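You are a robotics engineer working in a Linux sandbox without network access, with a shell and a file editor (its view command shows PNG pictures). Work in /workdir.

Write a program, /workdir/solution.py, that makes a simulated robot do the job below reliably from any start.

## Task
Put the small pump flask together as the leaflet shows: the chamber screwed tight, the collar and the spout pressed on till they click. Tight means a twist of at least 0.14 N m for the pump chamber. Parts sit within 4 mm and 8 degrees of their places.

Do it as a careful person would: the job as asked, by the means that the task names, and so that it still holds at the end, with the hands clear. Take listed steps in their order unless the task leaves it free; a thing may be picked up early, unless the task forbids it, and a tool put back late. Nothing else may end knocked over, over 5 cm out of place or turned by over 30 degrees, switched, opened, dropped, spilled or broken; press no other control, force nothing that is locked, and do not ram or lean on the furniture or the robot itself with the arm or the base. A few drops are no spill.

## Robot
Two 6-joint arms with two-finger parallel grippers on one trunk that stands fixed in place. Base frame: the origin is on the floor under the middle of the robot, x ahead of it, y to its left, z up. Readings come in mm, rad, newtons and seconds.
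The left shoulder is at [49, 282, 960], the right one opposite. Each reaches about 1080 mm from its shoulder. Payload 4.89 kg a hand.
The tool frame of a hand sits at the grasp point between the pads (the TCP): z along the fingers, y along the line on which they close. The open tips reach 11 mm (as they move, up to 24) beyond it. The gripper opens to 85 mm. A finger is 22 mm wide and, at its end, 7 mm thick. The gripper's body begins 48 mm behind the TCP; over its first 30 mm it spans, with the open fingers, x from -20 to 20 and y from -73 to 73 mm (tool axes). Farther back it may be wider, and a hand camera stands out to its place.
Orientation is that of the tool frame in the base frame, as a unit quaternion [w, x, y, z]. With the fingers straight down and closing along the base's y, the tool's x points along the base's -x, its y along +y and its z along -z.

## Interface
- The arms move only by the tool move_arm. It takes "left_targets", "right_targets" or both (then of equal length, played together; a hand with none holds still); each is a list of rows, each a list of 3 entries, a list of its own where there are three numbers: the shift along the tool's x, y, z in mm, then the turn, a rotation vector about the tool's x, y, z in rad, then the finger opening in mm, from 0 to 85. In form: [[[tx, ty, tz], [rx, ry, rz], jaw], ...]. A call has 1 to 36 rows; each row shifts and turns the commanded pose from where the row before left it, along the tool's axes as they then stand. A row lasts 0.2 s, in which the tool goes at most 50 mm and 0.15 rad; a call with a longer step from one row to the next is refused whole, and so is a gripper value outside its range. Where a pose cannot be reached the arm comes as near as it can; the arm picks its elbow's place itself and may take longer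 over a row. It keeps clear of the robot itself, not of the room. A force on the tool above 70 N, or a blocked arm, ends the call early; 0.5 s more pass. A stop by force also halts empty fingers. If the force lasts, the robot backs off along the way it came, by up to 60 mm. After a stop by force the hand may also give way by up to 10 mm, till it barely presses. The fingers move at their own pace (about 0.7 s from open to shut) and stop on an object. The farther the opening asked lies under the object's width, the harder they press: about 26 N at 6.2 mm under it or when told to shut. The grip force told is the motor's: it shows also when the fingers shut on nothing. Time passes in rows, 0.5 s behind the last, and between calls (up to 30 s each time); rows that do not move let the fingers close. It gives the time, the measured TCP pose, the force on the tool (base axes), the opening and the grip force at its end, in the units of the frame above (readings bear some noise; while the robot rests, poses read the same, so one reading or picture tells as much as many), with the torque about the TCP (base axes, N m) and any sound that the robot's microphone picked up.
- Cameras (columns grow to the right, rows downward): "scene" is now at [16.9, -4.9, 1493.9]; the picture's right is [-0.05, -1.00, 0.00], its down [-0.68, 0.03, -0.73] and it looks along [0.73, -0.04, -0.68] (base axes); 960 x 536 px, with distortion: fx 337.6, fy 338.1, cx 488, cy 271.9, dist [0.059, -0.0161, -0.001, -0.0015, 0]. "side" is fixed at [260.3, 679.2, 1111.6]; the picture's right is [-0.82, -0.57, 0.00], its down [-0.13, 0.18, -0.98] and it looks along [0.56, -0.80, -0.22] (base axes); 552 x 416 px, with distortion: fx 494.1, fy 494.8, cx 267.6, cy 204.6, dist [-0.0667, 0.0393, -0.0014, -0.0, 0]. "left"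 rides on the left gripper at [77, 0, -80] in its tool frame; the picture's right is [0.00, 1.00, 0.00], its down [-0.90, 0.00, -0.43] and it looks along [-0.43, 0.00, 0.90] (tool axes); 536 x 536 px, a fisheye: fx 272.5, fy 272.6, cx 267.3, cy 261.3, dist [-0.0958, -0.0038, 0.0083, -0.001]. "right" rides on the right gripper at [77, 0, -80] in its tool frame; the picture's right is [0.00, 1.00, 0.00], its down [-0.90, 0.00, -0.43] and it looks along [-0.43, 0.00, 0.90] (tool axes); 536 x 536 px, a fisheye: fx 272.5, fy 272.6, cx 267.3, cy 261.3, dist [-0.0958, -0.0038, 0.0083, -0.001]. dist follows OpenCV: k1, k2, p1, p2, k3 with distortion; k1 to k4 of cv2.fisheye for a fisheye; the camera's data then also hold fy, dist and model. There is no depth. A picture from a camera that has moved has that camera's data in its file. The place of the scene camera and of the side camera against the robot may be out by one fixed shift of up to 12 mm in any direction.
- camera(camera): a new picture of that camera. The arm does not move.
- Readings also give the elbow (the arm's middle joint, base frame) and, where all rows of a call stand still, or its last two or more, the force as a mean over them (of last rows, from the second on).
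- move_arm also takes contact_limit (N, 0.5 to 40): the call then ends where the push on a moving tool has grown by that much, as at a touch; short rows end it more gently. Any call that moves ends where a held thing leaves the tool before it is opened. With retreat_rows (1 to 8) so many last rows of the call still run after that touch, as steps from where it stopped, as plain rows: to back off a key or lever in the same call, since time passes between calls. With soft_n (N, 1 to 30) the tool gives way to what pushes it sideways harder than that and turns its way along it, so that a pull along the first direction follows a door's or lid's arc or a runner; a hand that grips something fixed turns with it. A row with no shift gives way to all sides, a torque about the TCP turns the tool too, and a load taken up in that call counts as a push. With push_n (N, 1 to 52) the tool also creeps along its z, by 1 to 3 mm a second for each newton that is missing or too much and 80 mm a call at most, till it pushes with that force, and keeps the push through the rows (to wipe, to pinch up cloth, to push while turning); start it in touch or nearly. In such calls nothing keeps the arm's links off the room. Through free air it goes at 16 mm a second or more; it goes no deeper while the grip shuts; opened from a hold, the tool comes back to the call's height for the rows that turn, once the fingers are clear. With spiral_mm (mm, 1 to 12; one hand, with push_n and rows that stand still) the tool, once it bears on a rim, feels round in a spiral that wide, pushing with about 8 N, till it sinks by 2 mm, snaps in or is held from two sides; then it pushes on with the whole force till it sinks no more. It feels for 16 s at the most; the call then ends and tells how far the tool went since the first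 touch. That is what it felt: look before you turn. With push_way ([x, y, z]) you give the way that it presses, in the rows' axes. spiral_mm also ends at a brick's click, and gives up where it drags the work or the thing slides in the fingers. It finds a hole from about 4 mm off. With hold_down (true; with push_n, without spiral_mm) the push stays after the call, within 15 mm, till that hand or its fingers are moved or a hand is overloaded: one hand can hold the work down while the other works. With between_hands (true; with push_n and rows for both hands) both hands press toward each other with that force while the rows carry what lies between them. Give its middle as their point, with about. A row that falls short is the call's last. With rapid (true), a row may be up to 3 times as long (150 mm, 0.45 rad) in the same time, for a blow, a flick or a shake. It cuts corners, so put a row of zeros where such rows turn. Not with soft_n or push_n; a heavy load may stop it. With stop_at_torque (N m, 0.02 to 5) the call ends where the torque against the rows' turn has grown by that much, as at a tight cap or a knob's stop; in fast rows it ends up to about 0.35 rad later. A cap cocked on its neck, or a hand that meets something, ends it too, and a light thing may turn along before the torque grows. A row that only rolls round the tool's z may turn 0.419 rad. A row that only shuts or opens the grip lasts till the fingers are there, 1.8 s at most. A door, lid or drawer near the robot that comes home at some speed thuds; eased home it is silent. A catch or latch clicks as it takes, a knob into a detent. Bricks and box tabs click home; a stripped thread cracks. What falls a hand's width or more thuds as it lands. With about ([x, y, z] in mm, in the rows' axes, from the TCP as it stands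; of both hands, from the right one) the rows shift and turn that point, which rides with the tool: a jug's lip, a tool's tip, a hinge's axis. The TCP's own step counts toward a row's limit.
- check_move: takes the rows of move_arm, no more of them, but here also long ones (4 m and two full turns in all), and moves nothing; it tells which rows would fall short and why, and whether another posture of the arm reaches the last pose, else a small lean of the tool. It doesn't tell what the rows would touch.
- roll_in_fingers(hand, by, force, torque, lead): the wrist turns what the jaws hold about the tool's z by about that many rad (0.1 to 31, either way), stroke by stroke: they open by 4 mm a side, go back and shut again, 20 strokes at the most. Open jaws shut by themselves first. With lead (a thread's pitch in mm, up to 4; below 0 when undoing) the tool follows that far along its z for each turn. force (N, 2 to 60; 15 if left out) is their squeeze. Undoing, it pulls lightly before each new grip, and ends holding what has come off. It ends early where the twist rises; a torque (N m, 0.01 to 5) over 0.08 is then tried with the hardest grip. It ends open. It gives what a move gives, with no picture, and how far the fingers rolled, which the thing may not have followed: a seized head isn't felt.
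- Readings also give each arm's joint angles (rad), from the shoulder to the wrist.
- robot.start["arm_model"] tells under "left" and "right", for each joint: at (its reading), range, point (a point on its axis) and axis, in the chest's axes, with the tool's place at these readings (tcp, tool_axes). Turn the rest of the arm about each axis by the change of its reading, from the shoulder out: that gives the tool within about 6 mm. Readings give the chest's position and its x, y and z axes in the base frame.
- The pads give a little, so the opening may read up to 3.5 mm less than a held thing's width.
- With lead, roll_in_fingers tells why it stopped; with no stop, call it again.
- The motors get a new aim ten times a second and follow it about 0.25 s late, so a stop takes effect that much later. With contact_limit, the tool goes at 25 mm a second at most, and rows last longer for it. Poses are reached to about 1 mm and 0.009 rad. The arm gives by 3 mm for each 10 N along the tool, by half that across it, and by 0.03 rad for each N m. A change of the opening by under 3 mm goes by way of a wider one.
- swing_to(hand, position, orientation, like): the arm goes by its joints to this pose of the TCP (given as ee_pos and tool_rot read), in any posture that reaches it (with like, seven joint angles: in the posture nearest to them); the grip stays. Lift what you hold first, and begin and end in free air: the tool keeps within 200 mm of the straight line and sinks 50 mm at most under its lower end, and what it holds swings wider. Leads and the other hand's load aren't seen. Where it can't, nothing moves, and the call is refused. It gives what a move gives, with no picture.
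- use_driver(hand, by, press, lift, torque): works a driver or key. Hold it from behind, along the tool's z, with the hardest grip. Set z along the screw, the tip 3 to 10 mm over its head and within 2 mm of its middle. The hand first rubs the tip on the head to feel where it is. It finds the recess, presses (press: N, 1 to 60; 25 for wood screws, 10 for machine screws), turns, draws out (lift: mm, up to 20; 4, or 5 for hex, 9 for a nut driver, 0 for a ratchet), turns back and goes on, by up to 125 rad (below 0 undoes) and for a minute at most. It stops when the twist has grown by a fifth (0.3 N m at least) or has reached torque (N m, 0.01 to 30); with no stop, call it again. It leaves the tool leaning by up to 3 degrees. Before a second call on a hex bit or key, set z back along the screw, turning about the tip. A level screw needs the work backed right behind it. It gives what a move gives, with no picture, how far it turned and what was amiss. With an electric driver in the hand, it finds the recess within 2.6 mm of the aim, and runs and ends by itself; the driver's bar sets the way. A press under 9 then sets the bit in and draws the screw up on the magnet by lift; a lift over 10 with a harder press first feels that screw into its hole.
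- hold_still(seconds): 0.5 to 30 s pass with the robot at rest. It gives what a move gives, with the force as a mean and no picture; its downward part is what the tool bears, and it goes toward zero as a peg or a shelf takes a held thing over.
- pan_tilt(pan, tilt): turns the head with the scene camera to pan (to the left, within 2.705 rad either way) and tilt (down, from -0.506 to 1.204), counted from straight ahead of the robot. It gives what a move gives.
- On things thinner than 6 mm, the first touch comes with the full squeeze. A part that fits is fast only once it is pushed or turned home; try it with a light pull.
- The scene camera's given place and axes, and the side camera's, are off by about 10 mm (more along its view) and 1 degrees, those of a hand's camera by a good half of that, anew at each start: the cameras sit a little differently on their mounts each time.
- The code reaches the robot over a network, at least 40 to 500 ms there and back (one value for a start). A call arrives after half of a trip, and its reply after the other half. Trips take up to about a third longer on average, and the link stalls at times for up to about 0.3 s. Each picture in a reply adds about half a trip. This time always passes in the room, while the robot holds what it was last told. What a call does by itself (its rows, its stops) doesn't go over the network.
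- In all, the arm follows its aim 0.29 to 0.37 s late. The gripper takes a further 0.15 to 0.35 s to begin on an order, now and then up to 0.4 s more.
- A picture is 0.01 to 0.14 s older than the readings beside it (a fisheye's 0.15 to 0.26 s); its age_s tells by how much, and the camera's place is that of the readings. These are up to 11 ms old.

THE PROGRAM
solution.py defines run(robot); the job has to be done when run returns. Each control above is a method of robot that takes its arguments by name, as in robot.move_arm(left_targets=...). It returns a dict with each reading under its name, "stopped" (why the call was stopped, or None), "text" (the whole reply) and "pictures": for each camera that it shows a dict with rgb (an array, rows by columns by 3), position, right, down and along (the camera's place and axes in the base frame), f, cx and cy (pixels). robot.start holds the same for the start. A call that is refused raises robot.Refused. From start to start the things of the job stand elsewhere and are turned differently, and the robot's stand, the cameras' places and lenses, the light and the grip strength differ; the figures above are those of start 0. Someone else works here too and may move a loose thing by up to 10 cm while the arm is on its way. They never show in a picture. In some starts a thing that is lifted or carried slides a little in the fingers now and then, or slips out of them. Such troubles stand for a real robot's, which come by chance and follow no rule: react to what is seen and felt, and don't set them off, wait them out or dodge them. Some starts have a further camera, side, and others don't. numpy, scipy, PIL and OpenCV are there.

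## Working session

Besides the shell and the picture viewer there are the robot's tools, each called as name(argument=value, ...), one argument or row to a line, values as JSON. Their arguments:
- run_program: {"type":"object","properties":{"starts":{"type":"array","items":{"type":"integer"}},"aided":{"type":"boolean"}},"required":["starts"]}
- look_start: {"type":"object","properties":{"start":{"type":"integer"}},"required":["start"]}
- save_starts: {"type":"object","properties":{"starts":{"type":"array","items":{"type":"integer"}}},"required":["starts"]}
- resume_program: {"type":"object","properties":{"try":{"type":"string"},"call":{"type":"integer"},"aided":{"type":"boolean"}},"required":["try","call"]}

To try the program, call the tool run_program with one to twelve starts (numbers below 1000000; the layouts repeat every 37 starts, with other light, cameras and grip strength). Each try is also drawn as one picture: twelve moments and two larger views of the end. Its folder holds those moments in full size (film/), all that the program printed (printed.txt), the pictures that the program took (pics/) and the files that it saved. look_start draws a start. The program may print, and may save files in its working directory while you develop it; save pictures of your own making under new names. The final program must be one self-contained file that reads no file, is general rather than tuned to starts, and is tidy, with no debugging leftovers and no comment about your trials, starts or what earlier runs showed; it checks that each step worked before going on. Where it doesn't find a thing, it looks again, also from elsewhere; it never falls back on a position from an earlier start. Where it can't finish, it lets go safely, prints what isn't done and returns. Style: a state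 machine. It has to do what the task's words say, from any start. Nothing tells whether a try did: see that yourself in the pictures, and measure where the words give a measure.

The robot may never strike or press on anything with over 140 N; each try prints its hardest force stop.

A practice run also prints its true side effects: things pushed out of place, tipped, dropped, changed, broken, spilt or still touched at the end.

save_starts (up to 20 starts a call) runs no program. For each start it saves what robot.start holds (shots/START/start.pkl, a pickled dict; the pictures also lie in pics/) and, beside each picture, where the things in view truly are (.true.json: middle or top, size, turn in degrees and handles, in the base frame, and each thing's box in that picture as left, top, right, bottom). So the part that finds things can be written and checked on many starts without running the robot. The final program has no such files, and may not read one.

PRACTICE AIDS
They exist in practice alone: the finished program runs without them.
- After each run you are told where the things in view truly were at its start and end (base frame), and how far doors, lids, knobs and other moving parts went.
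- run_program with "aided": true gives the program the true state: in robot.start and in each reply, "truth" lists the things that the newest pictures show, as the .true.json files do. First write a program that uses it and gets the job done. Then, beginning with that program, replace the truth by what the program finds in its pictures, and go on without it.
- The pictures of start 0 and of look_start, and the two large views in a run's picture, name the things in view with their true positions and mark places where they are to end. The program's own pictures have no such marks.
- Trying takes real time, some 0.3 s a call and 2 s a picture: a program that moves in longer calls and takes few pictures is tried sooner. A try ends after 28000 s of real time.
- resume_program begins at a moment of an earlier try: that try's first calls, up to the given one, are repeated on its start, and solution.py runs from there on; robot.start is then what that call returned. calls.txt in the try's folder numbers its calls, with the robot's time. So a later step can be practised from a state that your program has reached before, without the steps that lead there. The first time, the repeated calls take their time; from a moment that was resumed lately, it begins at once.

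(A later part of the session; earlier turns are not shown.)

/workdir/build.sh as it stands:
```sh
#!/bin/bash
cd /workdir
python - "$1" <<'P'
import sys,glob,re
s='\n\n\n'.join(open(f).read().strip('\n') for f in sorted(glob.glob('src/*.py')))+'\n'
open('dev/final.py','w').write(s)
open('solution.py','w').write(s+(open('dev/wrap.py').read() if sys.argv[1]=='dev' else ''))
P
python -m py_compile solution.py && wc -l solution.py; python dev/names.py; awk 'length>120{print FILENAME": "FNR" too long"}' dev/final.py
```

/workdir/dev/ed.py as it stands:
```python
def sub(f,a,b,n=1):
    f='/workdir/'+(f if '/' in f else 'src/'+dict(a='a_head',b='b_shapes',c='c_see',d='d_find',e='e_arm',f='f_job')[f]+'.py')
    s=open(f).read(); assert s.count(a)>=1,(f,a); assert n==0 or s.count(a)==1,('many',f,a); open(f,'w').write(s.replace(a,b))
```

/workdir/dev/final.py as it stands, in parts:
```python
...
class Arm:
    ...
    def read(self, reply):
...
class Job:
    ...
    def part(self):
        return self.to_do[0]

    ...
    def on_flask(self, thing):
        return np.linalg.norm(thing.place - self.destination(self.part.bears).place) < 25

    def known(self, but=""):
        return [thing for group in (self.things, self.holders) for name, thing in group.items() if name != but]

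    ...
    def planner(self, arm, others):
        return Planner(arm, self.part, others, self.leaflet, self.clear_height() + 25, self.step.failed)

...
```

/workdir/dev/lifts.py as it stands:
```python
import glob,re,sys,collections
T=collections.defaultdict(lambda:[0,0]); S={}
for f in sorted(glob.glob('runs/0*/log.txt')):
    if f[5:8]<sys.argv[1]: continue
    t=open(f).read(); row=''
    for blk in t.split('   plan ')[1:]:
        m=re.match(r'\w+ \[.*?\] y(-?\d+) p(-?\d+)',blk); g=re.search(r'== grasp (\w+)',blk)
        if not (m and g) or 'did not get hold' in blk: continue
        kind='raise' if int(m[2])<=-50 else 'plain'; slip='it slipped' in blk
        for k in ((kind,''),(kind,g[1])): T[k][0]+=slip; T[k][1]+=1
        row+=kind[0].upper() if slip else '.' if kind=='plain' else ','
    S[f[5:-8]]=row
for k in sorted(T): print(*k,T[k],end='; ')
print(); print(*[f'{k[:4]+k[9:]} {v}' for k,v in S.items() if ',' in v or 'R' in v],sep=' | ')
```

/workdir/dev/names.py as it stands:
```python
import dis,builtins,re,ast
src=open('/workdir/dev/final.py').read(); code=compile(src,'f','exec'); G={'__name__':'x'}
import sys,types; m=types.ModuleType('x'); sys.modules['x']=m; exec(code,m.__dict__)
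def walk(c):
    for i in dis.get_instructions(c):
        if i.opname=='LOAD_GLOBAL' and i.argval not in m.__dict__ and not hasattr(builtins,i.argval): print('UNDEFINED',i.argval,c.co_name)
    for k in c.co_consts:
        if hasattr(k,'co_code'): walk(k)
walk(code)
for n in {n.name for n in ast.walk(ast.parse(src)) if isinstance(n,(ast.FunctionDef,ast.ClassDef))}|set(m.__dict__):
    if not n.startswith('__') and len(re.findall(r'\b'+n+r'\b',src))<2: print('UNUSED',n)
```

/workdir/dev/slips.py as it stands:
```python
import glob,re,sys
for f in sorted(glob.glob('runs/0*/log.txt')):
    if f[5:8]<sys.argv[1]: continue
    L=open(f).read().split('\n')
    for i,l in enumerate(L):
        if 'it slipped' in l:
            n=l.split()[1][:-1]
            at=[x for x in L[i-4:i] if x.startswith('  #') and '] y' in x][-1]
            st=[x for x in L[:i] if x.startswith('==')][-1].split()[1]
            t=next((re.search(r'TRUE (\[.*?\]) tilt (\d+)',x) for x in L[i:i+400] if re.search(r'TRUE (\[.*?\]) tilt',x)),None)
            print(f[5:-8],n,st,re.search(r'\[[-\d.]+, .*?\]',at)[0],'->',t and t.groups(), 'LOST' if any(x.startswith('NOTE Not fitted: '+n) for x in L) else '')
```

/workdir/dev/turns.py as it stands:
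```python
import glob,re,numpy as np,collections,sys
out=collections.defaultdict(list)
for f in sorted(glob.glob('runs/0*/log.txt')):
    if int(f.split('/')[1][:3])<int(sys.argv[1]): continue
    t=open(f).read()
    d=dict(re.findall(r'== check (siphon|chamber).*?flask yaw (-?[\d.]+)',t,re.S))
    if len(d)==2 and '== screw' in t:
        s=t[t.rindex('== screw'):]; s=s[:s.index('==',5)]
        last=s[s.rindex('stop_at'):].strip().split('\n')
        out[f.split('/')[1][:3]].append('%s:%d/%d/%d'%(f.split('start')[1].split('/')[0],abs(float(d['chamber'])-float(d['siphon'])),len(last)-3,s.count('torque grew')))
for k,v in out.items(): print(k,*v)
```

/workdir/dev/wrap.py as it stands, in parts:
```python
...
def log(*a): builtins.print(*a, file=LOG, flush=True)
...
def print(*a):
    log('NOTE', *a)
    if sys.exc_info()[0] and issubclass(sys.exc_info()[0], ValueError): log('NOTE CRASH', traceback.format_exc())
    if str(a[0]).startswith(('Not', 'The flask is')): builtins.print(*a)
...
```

```bash
cd /workdir && diff src_v32/e_arm.py src/e_arm.py | grep -v "pan\|roll" | head -70; diff src_v32/a_head.py src/a_head.py | grep '^<'; grep -h -A22 "plan.*p-55" runs/02[3-9]*/log.txt runs/03*/log.txt | grep -E "plan.*p-55|== grasp" | paste - - | awk '{print}' | grep -E "spring|siphon" | sed 's/cost.*==//' | cut -c1-80
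```

```text
24c24
<         if self.load and (self.opening < 6 or "left the tool" in str(reply.get("stopped"))):
---
>         if self.load and (self.opening < 3 or "left the tool" in str(reply.get("stopped"))):
38a39,47
>         """How far the shoulder is turned in a pose of the tool."""
>         wrist = place - WRIST_TO_TCP * axes[:, 2] - self.base
>         return bearing(wrist) + self.mirror * math.degrees(WRIST_ASIDE / math.hypot(*wrist[:2]))
> 
>         """About how far the wrist is turned from its middle in a pose of the tool."""
> 
53,54c62
<         middle = -25.0 * self.mirror
<         yaws = np.array([middle + wrap(tool_yaw(axes) - middle) for _, axes in (start, end)])
---
94,95c102
---
100c107
---
134a142,145
> def cheapest(grasps, count):
>     return sorted((grasp for grasp in grasps if grasp.cost < Planner.HOPELESS), key=lambda grasp: grasp.cost)[:count]
> 
> 
173c184,185
<         grasps = self.relayed(self.handling(thing, (0, 20, 45)), thing)
---
>         grasps = self.relayed([grasp for hold in HOLDS[self.part.name]
>                                for grasp in self.handling(thing, hold, (-40, -20, 0, 20, 40, 55), (-15, 0, 15))], thing)
193c205
<     def handling(self, thing, pitches):
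---
>     def handling(self, thing, hold, pitches, skews=(0,)):
195,199c207,213
<         yaws = range(0, 360, 30) if thing.spins else bearing(across) + np.array([-90, 90])
<         grasps = []
<         for pitch, axes in ((pitch, tool_axes(yaw, pitch)) for yaw in yaws for pitch in pitches):
---
>             return []
>         yaws, grasps = range(0, 360, 30) if thing.spins else bearing(across) + np.array([-90, 90]), []
>         for yaw, pitch, skew in itertools.product(yaws, pitches, [0] if thing.spins else skews):
>             axes = tool_axes(yaw + skew, pitch)
202,203c216,217
<         return [grasp for grasp in grasps if grasp.cost < self.HOPELESS]
---
>         return cheapest(grasps, 6)
212c226
<                  for grasp in self.handling(thing, [-70] if turn > 90 else [-55, -62])]
---
>                  for grasp in self.handling(thing, HOLDS[self.part.name][0], [-70] if turn > 90 else [-55, -62])]
< # For shifting a part or picking it up after a fall: the point to pinch, the line between the
< # fingers, and the turns from upright in which it can come to lie.
< HANDLING = {"gasket": ((0, 0, -4), (0, 44, 0), [ON_HEAD]),
<             "siphon": ((0, 0, 145), (0, 16, 0), [(0, 82, 0)]),
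<             "chamber": ((0, 0, 37), (0, 58, 0), [ON_SIDE, ON_HEAD]),
<             "valve": ((0, 0, 13.5), (0, 14, 0), [ON_SIDE, ON_HEAD]),
<             "spring": ((0, 0, 31), (0, 24, 0), [ON_SIDE]),
<             "bellows": ((0, 0, 36), (0, 49, 0), [ON_SIDE]),
<             "plunger": ((0, 0, 20), (0, 44, 0), [(0, 104, 0), ON_HEAD]),
<             "collar": ((0, 0, 16), (0, 58, 0), [ON_SIDE, ON_HEAD]),
<             "spout": ((20, 0, 15), (61, 0, 0), [(90, 0, 0), (-90, 0, 0), (180, 0, 0)])}
   plan right [ 683.1 -127.9  765.1] y-176 p-55  grasp spring @225
   plan right [ 692.9 -136.1  765.1] y-141 p-55  grasp spring @284
   plan right [ 714.1 -154.4  765.1] y-86 p-55  grasp spring @254
   plan left [750.7 254.3 774. ] y-150 p-55  grasp siphon @563
   plan left [765.9 178.6 774. ] y-269 p-55  grasp siphon @424
   plan right [ 815.1 -291.3  765.1] y-92 p-55  grasp spring @210
   plan right [699.1 -80.  765.1] y-184 p-55  grasp spring @250
   plan right [ 695.3 -138.1  765.1] y-118 p-55  grasp spring @84
   plan left [834.5 287.  774. ] y-218 p-55  grasp siphon @561
   plan right [ 678.9 -123.8  765.1] y-138 p-55  grasp spring @167
   plan left [758.6 205.1 774. ] y-253 p-55  grasp siphon @418
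   plan left [757.6 206.5 774. ] y-254 p-55  grasp siphon @443
   plan right [ 682.6 -196.5  765.1] y-139 p-55  grasp spring @86
   plan right [ 714.9 -140.   765.1] y-90 p-55  grasp spring @84
   plan left [742.9 155.4 774. ] y-212 p-55  grasp siphon @422
```

```bash
cd /workdir && PYTHONPATH=dev python - <<'P'
from ed import sub
sub('f', '''        thing = self.things[self.part.name]
        others = [] if self.on_flask(thing) else self.known(self.part.name)
''', '''        name, thing = self.part.name, self.things[self.part.name]
        others = [] if self.on_flask(thing) else self.known(name)
        if name in self.holders and not thing.is_upright:
            others.append(self.holders[name])
''')
sub('f', '''        planner = self.planner(self.arm, self.known(name))
''', '''        planner = self.planner(self.arm, self.known())
''')
P
./build.sh dev; grep -A45 "NOTE spring: the fingers" runs/036_start232/log.txt | grep -E "plan|seek spring" | cut -c1-150
```

```text
1737 solution.py
     seek spring 0.27 [768.1 -73.6 740. ] y0 
   plan right [769.4 -80.3 785.6] y-259 p20 cost 46
     seek spring 0.34 [769.  -72.8 740. ] y0 
     seek spring 0.31 [768.6 -74.  740. ] y0 
```

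run_program(
  starts=[230,231,233,234,235,236,237,238,239,240,241,259],
  aided=true,
)

```text
start 230: the program ran to its end; ended at 812 s after 354 calls; force stops 0; side effects: none; picture: runs/037_start230/film.png
truly, at the start (base frame, mm): small pump flask middle [860.0, -2.0, 817.0], turned -80.0 degrees; neck gasket middle [707.0, 95.0, 747.0], turned -101.0 degrees; short siphon middle [886.0, 278.0, 827.0], turned -108.0 degrees; air valve middle [736.0, 220.0, 756.0], turned -76.0 degrees; pump spring middle [746.0, -53.0, 757.0], turned -90.0 degrees; pump bellows middle [826.0, -153.0, 760.0], turned -80.0 degrees; red plunger middle [736.0, -214.0, 752.0], turned -119.0 degrees; pump chamber middle [862.0, 141.0, 764.0], turned -116.0 degrees; top collar middle [923.0, -173.0, 751.0], turned -104.0 degrees; flask spout middle [694.0, -65.0, 751.0], turned 172.0 degrees; wooden valve holder middle [736.0, 220.0, 748.0], turned -76.0 degrees
truly, at the end (base frame, mm): small pump flask middle [859.0, -3.0, 817.0], turned -85.0 degrees; neck gasket middle [857.0, 16.0, 891.0], turned -108.0 degrees; short siphon middle [857.0, 15.0, 843.0], turned -129.0 degrees; air valve middle [857.0, 15.0, 916.0], turned -80.0 degrees; pump spring middle [856.0, 17.0, 924.0], turned -94.0 degrees; pump bellows middle [856.0, 15.0, 926.0], turned -75.0 degrees; red plunger middle [857.0, 15.0, 954.0], turned -114.0 degrees; pump chamber middle [857.0, 16.0, 907.0], turned 66.0 degrees; top collar middle [857.0, 16.0, 943.0], turned -94.0 degrees; flask spout middle [793.0, 9.0, 891.0], turned -82.0 degrees; wooden valve holder middle [736.0, 222.0, 748.0], turned -76.0 degrees; new seal middle [780.0, 440.0, 744.0], turned 180.0 degrees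; black thumb nut middle [745.0, 530.0, 747.0], turned 180.0 degrees; wooden siphon holder middle [886.0, 278.0, 770.0], turned -108.0 degrees
The flask is together.

start 231: the program ran to its end; ended at 682 s after 314 calls; force stops 0; side effects: none; picture: runs/037_start231/film.png
truly, at the start (base frame, mm): small pump flask middle [882.0, -6.0, 817.0], turned -94.0 degrees; neck gasket middle [725.0, 75.0, 747.0], turned -109.0 degrees; short siphon middle [832.0, 247.0, 827.0], turned -74.0 degrees; air valve middle [682.0, 199.0, 756.0], turned -88.0 degrees; pump spring middle [729.0, -106.0, 757.0], turned -107.0 degrees; pump bellows middle [788.0, -128.0, 760.0], turned -99.0 degrees; red plunger middle [749.0, -212.0, 752.0], turned -81.0 degrees; pump chamber middle [818.0, 130.0, 764.0], turned -95.0 degrees; top collar middle [918.0, -193.0, 751.0], turned -122.0 degrees; flask spout middle [717.0, -28.0, 751.0], turned -153.0 degrees; wooden valve holder middle [682.0, 199.0, 748.0], turned -88.0 degrees; wooden siphon holder middle [832.0, 247.0, 770.0], turned -74.0 degrees; new seal middle [780.0, 440.0, 744.0], turned 180.0 degrees
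truly, at the end (base frame, mm): small pump flask middle [881.0, -5.0, 817.0], turned -96.0 degrees; neck gasket middle [883.0, 13.0, 891.0], turned -108.0 degrees; short siphon middle [883.0, 14.0, 843.0], turned -93.0 degrees; air valve middle [882.0, 14.0, 916.0], turned -119.0 degrees; pump spring middle [884.0, 13.0, 924.0], turned -106.0 degrees; pump bellows middle [883.0, 14.0, 926.0], turned -94.0 degrees; red plunger middle [883.0, 13.0, 954.0], turned -70.0 degrees; pump chamber middle [883.0, 13.0, 907.0], turned 82.0 degrees; top collar middle [883.0, 13.0, 943.0], turned -114.0 degrees; flask spout middle [820.0, 21.0, 891.0], turned -98.0 degrees; wooden valve holder middle [682.0, 199.0, 748.0], turned -88.0 degrees; new seal middle [780.0, 440.0, 744.0], turned 180.0 degrees; wooden siphon holder middle [832.0, 247.0, 770.0], turned -74.0 degrees; black thumb nut middle [745.0, 530.0, 747.0], turned 180.0 degrees
The flask is together.

start 233: the program ran to its end; ended at 740 s after 359 calls; force stops 0; side effects: none; picture: runs/037_start233/film.png
truly, at the start (base frame, mm): small pump flask middle [823.0, -9.0, 817.0], turned -81.0 degrees; neck gasket middle [705.0, 126.0, 747.0], turned -70.0 degrees; short siphon middle [848.0, 259.0, 827.0], turned -67.0 degrees; air valve middle [762.0, 200.0, 756.0], turned -78.0 degrees; pump spring middle [720.0, -64.0, 757.0], turned -71.0 degrees; pump bellows middle [805.0, -143.0, 760.0], turned -74.0 degrees; red plunger middle [704.0, -202.0, 752.0], turned -88.0 degrees; pump chamber middle [848.0, 147.0, 764.0], turned -73.0 degrees; top collar middle [860.0, -223.0, 751.0], turned -102.0 degrees; flask spout middle [692.0, 39.0, 751.0], turned -168.0 degrees; wooden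 valve holder middle [762.0, 200.0, 748.0], turned -78.0 degrees
truly, at the end (base frame, mm): small pump flask middle [822.0, -9.0, 817.0], turned -83.0 degrees; neck gasket middle [820.0, 9.0, 891.0], turned -61.0 degrees; short siphon middle [819.0, 9.0, 843.0], turned -85.0 degrees; air valve middle [819.0, 9.0, 916.0], turned -88.0 degrees; pump spring middle [820.0, 10.0, 924.0], turned -66.0 degrees; pump bellows middle [820.0, 10.0, 926.0], turned -72.0 degrees; red plunger middle [821.0, 9.0, 954.0], turned -81.0 degrees; pump chamber middle [820.0, 10.0, 907.0], turned 100.0 degrees; top collar middle [820.0, 10.0, 943.0], turned -93.0 degrees; flask spout middle [757.0, 2.0, 891.0], turned -83.0 degrees; wooden valve holder middle [762.0, 200.0, 748.0], turned -78.0 degrees; new seal middle [780.0, 440.0, 744.0], turned 180.0 degrees; black thumb nut middle [745.0, 530.0, 747.0], turned 180.0 degrees; wooden siphon holder middle [848.0, 259.0, 770.0], turned -67.0 degrees
The flask is together.

start 234: the program ran to its end; ended at 666 s after 325 calls; force stops 0; side effects: none; picture: runs/037_start234/film.png
truly, at the start (base frame, mm): small pump flask middle [866.0, -1.0, 817.0], turned -103.0 degrees; neck gasket middle [747.0, 70.0, 747.0], turned -68.0 degrees; short siphon middle [878.0, 220.0, 827.0], turned -102.0 degrees; air valve middle [772.0, 240.0, 756.0], turned -89.0 degrees; pump spring middle [755.0, -137.0, 757.0], turned -82.0 degrees; pump bellows middle [822.0, -132.0, 760.0], turned -94.0 degrees; red plunger middle [772.0, -209.0, 752.0], turned -101.0 degrees; pump chamber middle [856.0, 130.0, 764.0], turned -93.0 degrees; top collar middle [938.0, -163.0, 751.0], turned -94.0 degrees; flask spout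 middle [722.0, -58.0, 751.0], turned 153.0 degrees; wooden valve holder middle [772.0, 240.0, 748.0], turned -89.0 degrees; wooden siphon holder middle [878.0, 220.0, 770.0], turned -102.0 degrees
truly, at the end (base frame, mm): small pump flask middle [863.0, 0.0, 817.0], turned -105.0 degrees; neck gasket middle [868.0, 18.0, 891.0], turned -70.0 degrees; short siphon middle [867.0, 18.0, 843.0], turned -119.0 degrees; air valve middle [867.0, 18.0, 916.0], turned -104.0 degrees; pump spring middle [867.0, 18.0, 924.0], turned -75.0 degrees; pump bellows middle [867.0, 18.0, 926.0], turned -88.0 degrees; red plunger middle [867.0, 18.0, 954.0], turned -89.0 degrees; pump chamber middle [868.0, 18.0, 907.0], turned 108.0 degrees; top collar middle [868.0, 18.0, 943.0], turned -82.0 degrees; flask spout middle [806.0, 35.0, 891.0], turned -106.0 degrees; wooden valve holder middle [772.0, 240.0, 748.0], turned -89.0 degrees; new seal middle [780.0, 440.0, 744.0], turned 180.0 degrees; black thumb nut middle [745.0, 530.0, 747.0], turned 180.0 degrees; wooden siphon holder middle [878.0, 220.0, 770.0], turned -102.0 degrees
The flask is together.

start 235: the program ran to its end; ended at 742 s after 333 calls; force stops 0; side effects: none; picture: runs/037_start235/film.png
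truly, at the start (base frame, mm): small pump flask middle [864.0, 0.0, 817.0], turned -85.0 degrees; neck gasket middle [695.0, 84.0, 747.0], turned -109.0 degrees; short siphon middle [883.0, 260.0, 827.0], turned -108.0 degrees; air valve middle [729.0, 192.0, 756.0], turned -103.0 degrees; pump spring middle [748.0, -92.0, 757.0], turned -73.0 degrees; pump bellows middle [866.0, -135.0, 760.0], turned -78.0 degrees; red plunger middle [767.0, -247.0, 752.0], turned -97.0 degrees; pump chamber middle [885.0, 133.0, 764.0], turned -95.0 degrees; top collar middle [894.0, -229.0, 751.0], turned -94.0 degrees; flask spout middle [748.0, 7.0, 751.0], turned 179.0 degrees; wooden valve holder middle [729.0, 192.0, 748.0], turned -103.0 degrees
truly, at the end (base frame, mm): small pump flask middle [863.0, 1.0, 817.0], turned -86.0 degrees; neck gasket middle [862.0, 19.0, 891.0], turned -110.0 degrees; short siphon middle [862.0, 20.0, 843.0], turned -128.0 degrees; air valve middle [861.0, 20.0, 916.0], turned -110.0 degrees; pump spring middle [862.0, 19.0, 924.0], turned -70.0 degrees; pump bellows middle [862.0, 19.0, 926.0], turned -69.0 degrees; red plunger middle [863.0, 19.0, 954.0], turned -81.0 degrees; pump chamber middle [862.0, 19.0, 907.0], turned 106.0 degrees; top collar middle [862.0, 19.0, 943.0], turned -79.0 degrees; flask spout middle [798.0, 15.0, 891.0], turned -87.0 degrees; wooden valve holder middle [729.0, 192.0, 748.0], turned -103.0 degrees; new seal middle [780.0, 440.0, 744.0], turned 180.0 degrees; black thumb nut middle [745.0, 530.0, 747.0], turned -180.0 degrees; wooden siphon holder middle [883.0, 260.0, 770.0], turned -108.0 degrees
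The flask is together.

start 236: the program ran to its end; ended at 624 s after 311 calls; force stops 0; side effects: none; picture: runs/037_start236/film.png
truly, at the start (base frame, mm): small pump flask middle [840.0, -10.0, 817.0], turned -103.0 degrees; neck gasket middle [689.0, 137.0, 747.0], turned -92.0 degrees; short siphon middle [876.0, 227.0, 827.0], turned -71.0 degrees; air valve middle [726.0, 213.0, 756.0], turned -69.0 degrees; pump spring middle [686.0, -150.0, 757.0], turned -63.0 degrees; pump bellows middle [816.0, -152.0, 760.0], turned -85.0 degrees; red plunger middle [702.0, -219.0, 752.0], turned -98.0 degrees; pump chamber middle [843.0, 126.0, 764.0], turned -84.0 degrees; top collar middle [857.0, -236.0, 751.0], turned -81.0 degrees; flask spout middle [716.0, 37.0, 751.0], turned -140.0 degrees; wooden valve holder middle [726.0, 213.0, 748.0], turned -69.0 degrees
truly, at the end (base frame, mm): small pump flask middle [839.0, -9.0, 817.0], turned -105.0 degrees; neck gasket middle [843.0, 9.0, 891.0], turned -112.0 degrees; short siphon middle [843.0, 8.0, 843.0], turned -88.0 degrees; air valve middle [843.0, 8.0, 916.0], turned -79.0 degrees; pump spring middle [844.0, 8.0, 924.0], turned -58.0 degrees; pump bellows middle [843.0, 9.0, 926.0], turned -74.0 degrees; red plunger middle [843.0, 8.0, 954.0], turned -87.0 degrees; pump chamber middle [843.0, 9.0, 907.0], turned 101.0 degrees; top collar middle [843.0, 9.0, 943.0], turned -65.0 degrees; flask spout middle [782.0, 25.0, 891.0], turned -105.0 degrees; wooden valve holder middle [726.0, 213.0, 748.0], turned -69.0 degrees; new seal middle [780.0, 440.0, 744.0], turned 180.0 degrees; black thumb nut middle [745.0, 530.0, 747.0], turned 180.0 degrees; wooden siphon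 holder middle [876.0, 227.0, 770.0], turned -71.0 degrees
The flask is together.

start 237: the program ran to its end; ended at 2257 s after 742 calls; force stops 0; side effects: pf button on the floor; picture: runs/037_start237/film.png
truly, at the start (base frame, mm): small pump flask middle [819.0, -8.0, 817.0], turned -89.0 degrees; neck gasket middle [696.0, 120.0, 747.0], turned -86.0 degrees; short siphon middle [856.0, 273.0, 827.0], turned -93.0 degrees; air valve middle [726.0, 204.0, 756.0], turned -72.0 degrees; pump spring middle [729.0, -59.0, 757.0], turned -74.0 degrees; pump bellows middle [830.0, -145.0, 760.0], turned -106.0 degrees; red plunger middle [722.0, -198.0, 752.0], turned -103.0 degrees; pump chamber middle [860.0, 121.0, 764.0], turned -112.0 degrees; top collar middle [917.0, -218.0, 751.0], turned -119.0 degrees; flask spout middle [687.0, 41.0, 751.0], turned -159.0 degrees; wooden valve holder middle [726.0, 204.0, 748.0], turned -72.0 degrees
truly, at the end (base frame, mm): small pump flask middle [818.0, -7.0, 817.0], turned -91.0 degrees; neck gasket middle [818.0, 11.0, 891.0], turned -63.0 degrees; short siphon middle [818.0, 11.0, 843.0], turned -101.0 degrees; air valve middle [818.0, 11.0, 916.0], turned -82.0 degrees; pump spring middle [820.0, 11.0, 924.0], turned 14.0 degrees; pump bellows middle [820.0, 11.0, 926.0], turned -95.0 degrees; red plunger middle [1104.0, -1085.0, 22.0], turned 80.0 degrees; pump chamber middle [819.0, 11.0, 907.0], turned 58.0 degrees; top collar middle [917.0, -218.0, 751.0], turned -119.0 degrees; flask spout middle [687.0, 41.0, 751.0], turned -159.0 degrees; wooden valve holder middle [726.0, 204.0, 748.0], turned -72.0 degrees; new seal middle [780.0, 440.0, 744.0], turned 180.0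 degrees; black thumb nut middle [745.0, 530.0, 747.0], turned 180.0 degrees; wooden siphon holder middle [856.0, 272.0, 770.0], turned -93.0 degrees; brass ring nut middle [920.0, 380.0, 746.0], turned 180.0 degrees
Not fitted: plunger, collar, spout

start 238: the program ran to its end; ended at 690 s after 330 calls; force stops 0; side effects: none; picture: runs/037_start238/film.png
truly, at the start (base frame, mm): small pump flask middle [838.0, -7.0, 817.0], turned -83.0 degrees; neck gasket middle [719.0, 143.0, 747.0], turned -79.0 degrees; short siphon middle [863.0, 253.0, 827.0], turned -79.0 degrees; air valve middle [705.0, 209.0, 756.0], turned -100.0 degrees; pump spring middle [808.0, -192.0, 757.0], turned -100.0 degrees; pump bellows middle [866.0, -147.0, 760.0], turned -91.0 degrees; red plunger middle [710.0, -204.0, 752.0], turned -119.0 degrees; pump chamber middle [824.0, 159.0, 764.0], turned -114.0 degrees; top collar middle [908.0, -233.0, 751.0], turned -83.0 degrees; flask spout middle [737.0, -39.0, 751.0], turned -168.0 degrees; wooden valve holder middle [705.0, 209.0, 748.0], turned -100.0 degrees; wooden siphon holder middle [863.0, 253.0, 770.0], turned -79.0 degrees; new seal middle [780.0, 440.0, 744.0], turned 180.0 degrees; black thumb nut middle [745.0, 530.0, 747.0], turned 180.0 degrees
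truly, at the end (base frame, mm): small pump flask middle [837.0, -6.0, 817.0], turned -83.0 degrees; neck gasket middle [835.0, 13.0, 891.0], turned -54.0 degrees; short siphon middle [835.0, 13.0, 843.0], turned -96.0 degrees; air valve middle [835.0, 13.0, 916.0], turned -105.0 degrees; pump spring middle [835.0, 12.0, 924.0], turned -86.0 degrees; pump bellows middle [835.0, 12.0, 926.0], turned -80.0 degrees; red plunger middle [835.0, 12.0, 954.0], turned -107.0 degrees; pump chamber middle [835.0, 12.0, 907.0], turned 56.0 degrees; top collar middle [835.0, 12.0, 943.0], turned -65.0 degrees; flask spout middle [772.0, 6.0, 891.0], turned -86.0 degrees; wooden valve holder middle [704.0, 210.0, 748.0], turned -100.0 degrees; new seal middle [780.0, 440.0, 744.0], turned 180.0 degrees; black thumb nut middle [745.0, 530.0, 747.0], turned 180.0 degrees; wooden siphon holder middle [863.0, 253.0, 770.0], turned -79.0 degrees; brass ring nut middle [920.0, 380.0, 746.0], turned 180.0 degrees
The flask is together.

start 239: the program ran to its end; ended at 651 s after 314 calls; force stops 0; side effects: none; picture: runs/037_start239/film.png
truly, at the start (base frame, mm): small pump flask middle [834.0, -9.0, 817.0], turned -101.0 degrees; neck gasket middle [720.0, 126.0, 747.0], turned -101.0 degrees; short siphon middle [847.0, 259.0, 827.0], turned -110.0 degrees; air valve middle [747.0, 255.0, 756.0], turned -92.0 degrees; pump spring middle [705.0, -117.0, 757.0], turned -74.0 degrees; pump bellows middle [840.0, -136.0, 760.0], turned -85.0 degrees; red plunger middle [707.0, -198.0, 752.0], turned -109.0 degrees; pump chamber middle [864.0, 135.0, 764.0], turned -83.0 degrees; top collar middle [841.0, -216.0, 751.0], turned -101.0 degrees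; flask spout middle [698.0, 11.0, 751.0], turned 176.0 degrees; wooden valve holder middle [747.0, 255.0, 748.0], turned -92.0 degrees
truly, at the end (base frame, mm): small pump flask middle [832.0, -6.0, 817.0], turned -106.0 degrees; neck gasket middle [837.0, 11.0, 891.0], turned -108.0 degrees; short siphon middle [837.0, 11.0, 843.0], turned -133.0 degrees; air valve middle [836.0, 11.0, 916.0], turned -105.0 degrees; pump spring middle [837.0, 12.0, 924.0], turned -70.0 degrees; pump bellows middle [837.0, 12.0, 926.0], turned -92.0 degrees; red plunger middle [836.0, 11.0, 954.0], turned -99.0 degrees; pump chamber middle [837.0, 11.0, 907.0], turned 115.0 degrees; top collar middle [837.0, 11.0, 943.0], turned -87.0 degrees; flask spout middle [776.0, 29.0, 891.0], turned -107.0 degrees; wooden valve holder middle [747.0, 254.0, 748.0], turned -92.0 degrees; new seal middle [780.0, 440.0, 744.0], turned 180.0 degrees; black thumb nut middle [745.0, 530.0, 747.0], turned 180.0 degrees; wooden siphon holder middle [847.0, 259.0, 770.0], turned -110.0 degrees
The flask is together.

start 240: the program ran to its end; ended at 833 s after 364 calls; force stops 0; side effects: none; picture: runs/037_start240/film.png
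truly, at the start (base frame, mm): small pump flask middle [887.0, 1.0, 817.0], turned -83.0 degrees; neck gasket middle [776.0, 71.0, 747.0], turned -83.0 degrees; short siphon middle [876.0, 250.0, 827.0], turned -104.0 degrees; air valve middle [789.0, 187.0, 756.0], turned -85.0 degrees; pump spring middle [785.0, -103.0, 757.0], turned -106.0 degrees; pump bellows middle [822.0, -169.0, 760.0], turned -103.0 degrees; red plunger middle [747.0, -239.0, 752.0], turned -108.0 degrees; pump chamber middle [883.0, 138.0, 764.0], turned -126.0 degrees; top collar middle [903.0, -231.0, 751.0], turned -95.0 degrees; flask spout middle [711.0, -5.0, 751.0], turned 178.0 degrees; wooden valve holder middle [789.0, 187.0, 748.0], turned -85.0 degrees
truly, at the end (base frame, mm): small pump flask middle [883.0, 1.0, 817.0], turned -84.0 degrees; neck gasket middle [881.0, 20.0, 891.0], turned -83.0 degrees; short siphon middle [881.0, 20.0, 843.0], turned -126.0 degrees; air valve middle [880.0, 20.0, 916.0], turned -88.0 degrees; pump spring middle [882.0, 20.0, 924.0], turned -108.0 degrees; pump bellows middle [881.0, 19.0, 926.0], turned -96.0 degrees; red plunger middle [881.0, 19.0, 954.0], turned -95.0 degrees; pump chamber middle [881.0, 20.0, 907.0], turned 62.0 degrees; top collar middle [881.0, 20.0, 943.0], turned -79.0 degrees; flask spout middle [818.0, 14.0, 891.0], turned -86.0 degrees; new seal middle [780.0, 440.0, 744.0], turned 180.0 degrees; wooden valve holder middle [789.0, 187.0, 748.0], turned -85.0 degrees; black thumb nut middle [745.0, 530.0, 747.0], turned 180.0 degrees; wooden siphon holder middle [876.0, 250.0, 770.0], turned -104.0 degrees; brass ring nut middle [920.0, 380.0, 746.0], turned 180.0 degrees
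The flask is together.

start 241: the program ran to its end; ended at 629 s after 318 calls; force stops 0; side effects: none; picture: runs/037_start241/film.png
truly, at the start (base frame, mm): small pump flask middle [872.0, -5.0, 817.0], turned -84.0 degrees; neck gasket middle [755.0, 74.0, 747.0], turned -95.0 degrees; short siphon middle [856.0, 257.0, 827.0], turned -124.0 degrees; air valve middle [700.0, 201.0, 756.0], turned -113.0 degrees; pump spring middle [721.0, -144.0, 757.0], turned -62.0 degrees; pump bellows middle [825.0, -182.0, 760.0], turned -74.0 degrees; red plunger middle [743.0, -233.0, 752.0], turned -61.0 degrees; pump chamber middle [853.0, 131.0, 764.0], turned -56.0 degrees; top collar middle [953.0, -212.0, 751.0], turned -121.0 degrees; flask spout middle [703.0, -5.0, 751.0], turned 172.0 degrees; wooden valve holder middle [700.0, 201.0, 748.0], turned -113.0 degrees
truly, at the end (base frame, mm): small pump flask middle [871.0, -7.0, 817.0], turned -87.0 degrees; neck gasket middle [869.0, 12.0, 891.0], turned -98.0 degrees; short siphon middle [869.0, 12.0, 843.0], turned -143.0 degrees; air valve middle [869.0, 12.0, 916.0], turned -123.0 degrees; pump spring middle [869.0, 12.0, 924.0], turned -56.0 degrees; pump bellows middle [869.0, 12.0, 926.0], turned -62.0 degrees; red plunger middle [870.0, 12.0, 954.0], turned -48.0 degrees; pump chamber middle [870.0, 12.0, 907.0], turned 130.0 degrees; top collar middle [870.0, 12.0, 943.0], turned -106.0 degrees; flask spout middle [806.0, 8.0, 891.0], turned -86.0 degrees; wooden valve holder middle [700.0, 202.0, 748.0], turned -113.0 degrees; new seal middle [780.0, 440.0, 744.0], turned 180.0 degrees; black thumb nut middle [745.0, 530.0, 747.0], turned 180.0 degrees; wooden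 siphon holder middle [857.0, 258.0, 770.0], turned -124.0 degrees; brass ring nut middle [920.0, 380.0, 746.0], turned 180.0 degrees
The flask is together.

start 259: the program ran to its end; ended at 809 s after 345 calls; force stops 0; side effects: none; picture: runs/037_start259/film.png
truly, at the start (base frame, mm): small pump flask middle [844.0, -4.0, 817.0], turned -101.0 degrees; neck gasket middle [710.0, 123.0, 747.0], turned -116.0 degrees; short siphon middle [855.0, 241.0, 827.0], turned -97.0 degrees; air valve middle [774.0, 205.0, 756.0], turned -95.0 degrees; pump spring middle [679.0, -138.0, 757.0], turned -105.0 degrees; pump bellows middle [796.0, -146.0, 760.0], turned -105.0 degrees; red plunger middle [719.0, -222.0, 752.0], turned -112.0 degrees; pump chamber middle [866.0, 147.0, 764.0], turned -83.0 degrees; top collar middle [906.0, -231.0, 751.0], turned -118.0 degrees; flask spout middle [716.0, -47.0, 751.0], turned -168.0 degrees
truly, at the end (base frame, mm): small pump flask middle [842.0, 0.0, 817.0], turned -104.0 degrees; neck gasket middle [847.0, 18.0, 891.0], turned -116.0 degrees; short siphon middle [846.0, 18.0, 843.0], turned -106.0 degrees; air valve middle [846.0, 18.0, 916.0], turned -104.0 degrees; pump spring middle [847.0, 17.0, 924.0], turned -101.0 degrees; pump bellows middle [846.0, 17.0, 926.0], turned -96.0 degrees; red plunger middle [846.0, 17.0, 954.0], turned -100.0 degrees; pump chamber middle [847.0, 18.0, 907.0], turned 100.0 degrees; top collar middle [847.0, 18.0, 943.0], turned -101.0 degrees; flask spout middle [785.0, 33.0, 891.0], turned -103.0 degrees; new seal middle [780.0, 440.0, 744.0], turned 180.0 degrees; wooden valve holder middle [774.0, 205.0, 748.0], turned -95.0 degrees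; black thumb nut middle [745.0, 530.0, 747.0], turned 180.0 degrees; wooden siphon holder middle [855.0, 241.0, 770.0], turned -97.0 degrees
The flask is together.
```

```bash
cd /workdir; for f in runs/037_*/log.txt; do echo "--$f" $(grep NOTE $f | grep -v together | cut -c6-110 | uniq | head -8 | tr '\n' ';'); done; python dev/slips.py 037; python dev/lifts.py 037; python dev/turns.py 37
```

```text
--runs/037_start230/log.txt spout: it slipped out of the fingers;
--runs/037_start231/log.txt
--runs/037_start233/log.txt spring: it is not home;
--runs/037_start234/log.txt spring: it is not home;spring: the hand met something on its way;
--runs/037_start235/log.txt
--runs/037_start236/log.txt
--runs/037_start237/log.txt siphon: it slipped out of the fingers;[238] MOVED chamber [860.0, 121.0, 764.0] -112.0 -> [891.0, 189.0, 764.0] -111.0 0;chamber: the chamber is not where it was;spring: it slipped out of the fingers;plunger: it slipped out of the fingers;plunger: it is not on the flask;plunger: it does not lie where it was looked for;plunger: it is not on the flask;
--runs/037_start238/log.txt
--runs/037_start239/log.txt
--runs/037_start240/log.txt [492] MOVED spring [884.0, 21.0, 924.0] -102.0 -> [879.0, 19.0, 925.0] -105.0 10;[504] MOVED spring [879.0, 19.0, 925.0] -105.0 -> [883.0, 21.0, 924.0] -102.0 0;bellows: it did not go in;
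--runs/037_start241/log.txt
--runs/037_start259/log.txt spout: the fingers did not get hold of it;
037_start230 spout carry [692.4, -73.4, 931.5] -> ('[683.0, -72.0, 751.0]', '0') 
037_start237 siphon carry [847.4, 272.0, 1093.4] -> ('[856.0, 272.0, 827.0]', '0') 
037_start237 spring carry [722.8, -62.6, 996.3] -> ('[752.0, -54.0, 757.0]', '180') 
037_start237 plunger carry [802.4, -19.2, 1014.9] -> ('[1104.0, -1085.0, 22.0]', '104') LOST
plain  [4, 115]; plain bellows [0, 13]; plain chamber [0, 12]; plain collar [0, 11]; plain gasket [0, 12]; plain plunger [1, 12]; plain siphon [1, 13]; plain spout [1, 14]; plain spring [1, 16]; plain valve [0, 12]; 

037 230:2/8/1 231:1/5/1 233:2/4/1 234:2/6/1 235:1/6/1 236:2/7/1 237:2/3/1 238:1/6/1 239:3/5/1 240:1/4/1 241:3/8/1 259:3/6/1
```

```bash
cd /workdir && for s in 233 234; do echo "=== $s"; awk '/== carry spring/{c=1} /== approach bellows/{exit} c' runs/037_start$s/log.txt | grep -vE "pic|seek flask" | sed 's/-> flask err \[[^]]*\] y-*[0-9]*//; s/the force on the tool changed by as much/TOUCH/; s/cpu.*//; s/Tz [-0-9.]* //' | grep -v '^ *$' | cut -c1-150 | head -58; done
```

```text
=== 233
== carry spring @192
  #194 [412] r 9r  [714.7, -66.7, 1012.5] y28 p20 F [-0.7  0.4  0.9] w 24.0  
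  #195 [414] r 7r  [815.3, 8.0, 1012.2] y30 p20 F [ 0.8  0.3 -0. ] w 24.0  
    spring err [-0.7  0.5  0.1] 
== aim spring @196
  #197 [416] r 3r  [816.2, 6.9, 1012.4] y29 p20 F [-0.   0.3 -0. ] w 24.0  
  #198 [418] r 10r contact [817.0, 6.6, 976.2] y30 p20 F [-0.   0.3 -0.1] w 24.0  
  #199 [420] r 3r contact [815.9, 6.6, 977.4] y29 p20 F [ 0.1 -0.5  0.1] w 24.0  
  #201 [422] r 6r contact [816.8, 7.4, 974.6] y30 p20 F [-0.2  0.  -0.2] w 24.0  
    spring err [-0.2  0.2  0.6] 
== insert spring @201
  #202 [428] r 28r contact [816.8, 7.4, 951.5] y30 p20 F [ 0.7 -0.4  0.4] w 24.0 TOUCH 
== release spring @202
  #203 [429] r 3r  [816.9, 7.4, 951.5] y30 p20 F [ 0.1 -0.1 -0.1] w 32.6  
  #204 [432] r 9r  [816.5, 7.4, 1001.9] y30 p20 F [0.  0.2 0. ] w 32.6  
== check spring @204
     seek spring 0.41 [822.8  11.6 906. ] y-174 
     seek spring 0.39 [819.2   9.3 910. ] y-174 
    spring err [-1.8 -0.7  4. ] TRUE [  0.3   0.6 166. ] 0 flask yaw -83.0 
NOTE spring: it is not home
== recover spring @205
  #206 [436] r 16r contact [817.5, 7.6, 1046.1] y30 p20 F [-0.2 -0.8  0.3] w 32.6  
== approach spring @206
   plan right [813.4   6.  955.6] y29 p20 cost 39
  #208 [438] r 4r  [813.6, 5.6, 1003.7] y29 p20 F [ 0.1  0.3 -0.3] w 32.6  
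     seek spring 0.36 [819.   9. 910.] y-174 
    spring err [-2. -1.  4.] 
== descend spring @209
  #210 [440] r 4r contact [813.8, 5.6, 1010.4] y29 p20 F [ 0.2 -0.2 -0.1] w 32.6  
     seek spring 0.40 [819.8   9.9 910. ] y-174 
    spring err [-1.2 -0.1  4. ] 
== grasp spring @211
  #212 [442] r 7r contact [812.9, 6.8, 986.1] y30 p20 F [ 0.1 -0.5  0.1] w 32.6  
  #213 [446] r 13r contact [813.7, 6.8, 955.9] y29 p20 F [ 0.2 -0.1  0. ] w 32.6  
  #214 [447] r 3r  [813.7, 6.7, 955.8] y29 p20 F [0.1 0.1 0.1] w 24.0  
  #216 [450] r 7r  [813.8, 6.8, 970.4] y29 p20 F [-0.1 -0.4  0.2] w 24.0  
  #217 [452] r 5r  [813.9, 5.5, 1015.8] y29 p20 F [0.3 0.8 1.3] w 24.0  
    spring err [-3.9 -1.1  4. ] 
== carry spring @217
  #219 [453] r 3r  [817.0, 6.8, 1013.6] y29 p20 F [-0.1 -0.3  0.1] w 24.0  
    spring err [-3.8 -0.9  3.8] 
== set_down spring @220
  #221 [456] r 8r  [709.4, -117.3, 1011.2] y30 p20 F [-0.7 -0.5 -0.1] w 24.0  
  #222 [464] r 36r contact [709.4, -117.0, 835.9] y29 p20 F [0.  0.  0.2] w 24.0  
  #223 [466] r 6r contact [709.0, -117.0, 806.1] y29 p20 F [ 0.2 -0.6  0. ] w 24.0  
  #224 [469] r 18r contact [709.1, -117.0, 789.5] y29 p20 F [ 0.1 -0.8 -0.5] w 24.0 TOUCH 
  #225 [471] r 3r  [709.1, -117.0, 789.5] y29 p20 F [ 0.1 -0.1 -0. ] w 35.5  
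  #226 [473] r 7r  [709.1, -117.2, 838.2] y29 p20 F [ 0.  -0.3  0.3] w 35.5  
    spring err [-4.  0.  0.] 
== approach spring @226
   plan right [ 705.9 -115.9  785.6] y25 p20 cost 31
  #228 [476] r 8r  [709.1, -117.5, 993.6] y29 p20 F [-0.3 -0.5  0.3] w 38.1  
  #229 [477] r 3r  [705.9, -116.0, 991.9] y25 p20 F [ 0.  -0.2 -0.1] w 38.1  
     seek spring 0.38 [ 717.4 -111.9  740. ] y-174 
   plan right [ 711.3 -114.7  785.6] y25 p20 cost 32
  #232 [479] r 3r  [711.0, -114.8, 992.0] y25 p20 F [ 0.1  0.5 -0. ] w 38.1  
     seek spring 0.35 [ 717.6 -112.1  740. ] y-174 
    spring err [1.6 0.9 0. ] 
=== 234
== carry spring @193
  #195 [406] r 9r  [749.1, -140.7, 1015.5] y22 p20 F [-0.3  0.   0.1] w 23.3  
  #196 [408] r 9r  [861.8, 15.6, 1012.6] y28 p20 F [0.7 0.6 0.2] w 23.3  
    spring err [ 1.1  0.7 -0.3] 
== aim spring @197
  #198 [410] r 3r  [861.7, 13.8, 1013.8] y29 p20 F [-0.2  0.1  0.1] w 23.3  
  #199 [412] r 10r contact [861.9, 14.7, 977.7] y29 p20 F [-0.2  0.2  0.1] w 23.3  
  #200 [414] r 3r contact [861.9, 14.7, 977.7] y28 p20 F [-0.1 -0.3 -0.1] w 23.3  
  #202 [416] r 5r contact [861.9, 14.9, 975.2] y29 p20 F [ 0.4  0.1 -0.3] w 23.3  
    spring err [ 1.2  0.  -0.8] 
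== insert spring @202
  #203 [421] r 27r contact [860.7, 15.8, 952.2] y29 p20 F [ 0.8 -0.1  1.6] w 23.3 TOUCH 
== release spring @203
  #204 [423] r 3r  [861.7, 15.2, 952.3] y29 p20 F [ 1.  -1.1  0.2] w 32.5  
  #205 [426] r 9r  [860.7, 14.3, 1001.6] y29 p20 F [0.  0.  0.2] w 32.5  
== check spring @205
     seek spring 0.44 [867.8  21.1 906. ] y164 
     seek spring 0.39 [866.9  20.4 907. ] y164 
    spring err [0.9 1.4 1. ] TRUE [ -1.8   1.1 166. ] 0 flask yaw -105.0 
NOTE spring: it is not home
== recover spring @206
  #207 [430] r 15r contact [861.0, 14.5, 1045.1] y29 p20 F [-0.3  0.   0.7] w 32.5  
== approach spring @207
   plan right [860.9  17.2 952.6] y29 p20 cost 41
  #209 [431] r 4r  [860.3, 17.4, 1001.2] y29 p20 F [ 0.1  0.2 -0.4] w 32.5  
     seek spring 0.43 [867.   20.5 907. ] y164 
    spring err [1.  1.5 1. ] 
== descend spring @210
  #211 [433] r 4r contact [861.3, 16.3, 1008.4] y29 p20 F [-0.1 -0.1 -0.1] w 32.5  
     seek spring 0.37 [867.1  20.4 907. ] y164 
    spring err [1.1 1.4 1. ] 
== grasp spring @212
  #213 [436] r 8r contact [861.7, 18.0, 982.3] y28 p20 F [ 0.1  0.2 -0. ] w 32.5  
  #214 [439] r 12r contact [861.2, 17.8, 956.5] y29 p20 F [-0.9 -0.2  5.4] w 32.5 TOUCH 
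NOTE spring: the hand met something on its way
== recover spring @214
  #215 [442] r 15r contact [861.1, 17.2, 1000.2] y29 p20 F [0.3 0.2 0.2] w 32.5  
== inspect spring @215
  #216 [444] r 3r  [868.1, 17.4, 1000.2] y28 p25 F [0.2 0.2 0.3] w 85.3  
== check spring @216
     seek spring 0.40 [865.8  19.5 906. ] y164 
    TRUE [ -1.8   1.1 166. ] 0 flask yaw -105.0 
```

```bash
cd /workdir && cat > dev/chk.py <<'P'
import glob,re,sys,collections,numpy as np
D=collections.defaultdict(list)
v=lambda s:np.array(s.split(),float)
for f in sorted(glob.glob('runs/0*/log.txt')):
    if f[5:8]<sys.argv[1]: continue
    for m in re.finditer(r'== check (\w+) @\d+\n.*pic.*\n +seek flask ([\d.]+) \[(.*?)\].*\n +seek \w+ ([-\d.]+) \[(.*?)\].*\n(?:.*seek.*\n)?(?:NOTE.*\n)?.*TRUE \[(.*?)\] (\d+)',open(f).read()):
        t=v(m[6])
        if np.hypot(*t[:2])<(50 if m[1]=='spout' else 10) and t[2]>20: D[m[1]].append((np.hypot(*(v(m[5])-v(m[3]))[:2]),np.hypot(*t[:2]),float(m[4]),float(m[2]),t[2],int(m[7])))
np.set_printoptions(precision=2,suppress=True,linewidth=200)
for k,a in D.items():
    a=np.array(a); print(k,len(a),'seen',np.sort(a[:,0])[-5:],'true',np.sort(a[:,1])[-3:],'score',np.sort(a[:,2])[:4],'flask',a[:,3].min(),'z',np.unique(a[:,4]),'tilt',np.unique(a[:,5]))
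P
python dev/chk.py 029; awk '/== aim bellows/{c=1} /== approach plunger/{exit} c' runs/037_start240/log.txt | grep -E "err|NOTE|push|changed" | sed 's/-> flask err/F/; s/the force on the tool changed by as much/TOUCH/; s/cpu.*//; s/Tz [-0-9.]* //; s/.the right tool went since the first touch.//' | cut -c1-150 | head -24
```

```text
gasket 48 seen [0.71 0.72 0.76 0.95 2.39] true [1.12 1.17 1.57] score [0.39 0.67 0.67 0.68] flask 0.45 z [144.] tilt [ 0. 17.]
siphon 48 seen [1.3  1.36 1.46 1.51 1.58] true [1.81 1.92 2.06] score [0.4  0.43 0.43 0.44] flask 0.46 z [30.] tilt [0.]
chamber 48 seen [0.81 0.81 0.85 0.85 1.28] true [0.92 0.92 1.12] score [0.4  0.4  0.41 0.41] flask 0.34 z [143.] tilt [0.]
valve 48 seen [1.34 1.36 1.42 1.43 1.75] true [1.8  1.81 2.06] score [0.77 0.77 0.79 0.79] flask 0.36 z [167.] tilt [0.]
spring 50 seen [2.31 2.68 2.78 3.2  3.3 ] true [2.13 2.14 2.25] score [0.29 0.31 0.32 0.32] flask 0.26 z [166.] tilt [  0. 180.]
bellows 48 seen [1.22 1.25 1.36 1.53 1.72] true [1.77 1.84 1.92] score [0.46 0.47 0.48 0.49] flask 0.25 z [166.] tilt [0.]
plunger 45 seen [1.1  1.22 1.35 1.56 1.66] true [1.8  2.01 2.06] score [0.6  0.6  0.62 0.62] flask 0.23 z [202.] tilt [0.]
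collar 44 seen [0.63 0.64 0.67 1.04 1.14] true [0.92 0.92 1.12] score [0.31 0.32 0.32 0.33] flask 0.28 z [192.] tilt [0.]
spout 44 seen [44.   44.   44.03 44.18 44.36] true [43.91 43.91 44.25] score [0.31 0.32 0.32 0.33] flask 0.37 z [140.] tilt [0.]
   F [0.2 0.3 0. ] y-1 bellows err [ 2.3  1.3 -0.9] tilt 1 
  #226 [490] r 36r contact [879.9, 18.2, 984.7] y29 p17 F [0.4 0.4 0.5] w 47.8 TOUCH 
  #227 [492] r 3r push_n,push_wa [880.1, 18.2, 984.7] y29 p17 F [-0.1 -0.   3. ] w 47.8  
NOTE [492] MOVED spring [884.0, 21.0, 924.0] -102.0 -> [879.0, 19.0, 925.0] -105.0 10
  #228 [502] r 3r push_n,push_wa,spiral_ [876.2, 17.8, 974.4] y29 p16 F [0.5 0.3 5.3] w 47.8 it sank and bears again, or is held from {: [-3.9, -0.4, 
  #229 [504] r 3r push_n,push_wa [876.1, 17.8, 974.4] y29 p16 F [0.1 0.4 3.6] w 47.8  
NOTE [504] MOVED spring [879.0, 19.0, 925.0] -105.0 -> [883.0, 21.0, 924.0] -102.0 0
  #230 [512] r 3r push_n,push_wa,spiral_ [880.5, 20.0, 955.4] y28 p17 F [0.4 0.1 4.6] w 47.8 it sank and bears again, or is held from {: [4.3, 2.4, -1
  #231 [513] r 3r push_n,push_wa [880.5, 20.0, 955.3] y28 p18 F [-0.2  0.3  2.9] w 47.8  
  #232 [530] r 3r push_n,push_wa,spiral_ [879.5, 17.4, 955.5] y28 p18 F [-0.1  0.   5.9] w 47.8  {: [-1.0, -2.6, 0.2]}
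NOTE bellows: it did not go in
   F [-0.5 -0.4  0. ] y-0 bellows err [ 3.   1.8 -1. ] tilt 1 
   F [-0.5 -0.5  0. ] y-0 bellows err [ 2.   1.7 -0.4] tilt 1 
  #243 [549] r 36r contact [878.4, 17.8, 973.0] y28 p16 F [ 0.4  1.1 -0.5] w 47.8 TOUCH 
  #244 [551] r 3r push_n,push_wa [878.4, 18.0, 972.5] y28 p16 F [2.  0.9 2.7] w 47.8  
  #245 [554] r 3r push_n,push_wa,spiral_ [879.4, 18.9, 955.2] y28 p17 F [1.4 1.  2.7] w 47.8 it sank and bears again, or is held from {: [1.0, 0.9, -1
  #246 [556] r 3r push_n,push_wa [879.3, 18.9, 955.2] y28 p17 F [-0.1  0.5  3. ] w 47.8  
  #247 [573] r 3r push_n,push_wa,spiral_ [874.1, 20.4, 956.4] y28 p18 F [-0.1  0.2  5.9] w 47.8  {: [-5.2, 1.4, 1.2]}
NOTE bellows: it did not go in
   F [0.5 0.2 0. ] y-1 bellows err [ 2.9  1.3 -0.9] tilt 1 
  #256 [598] r 18r contact [817.6, -169.3, 783.4] y18 p16 F [-0.6 -1.1  0.5] w 47.8 TOUCH 
   F [0.5 0.2 0. ] y-1 bellows err [ 3.5 -0.4  0. ] 
   F [0.5 0.2 0. ] y-1 bellows err [ 0.2 -0.4  0. ] 
   F [0.5 0.2 0. ] y-1 bellows err [-0.2 -0.1  0. ] 
```

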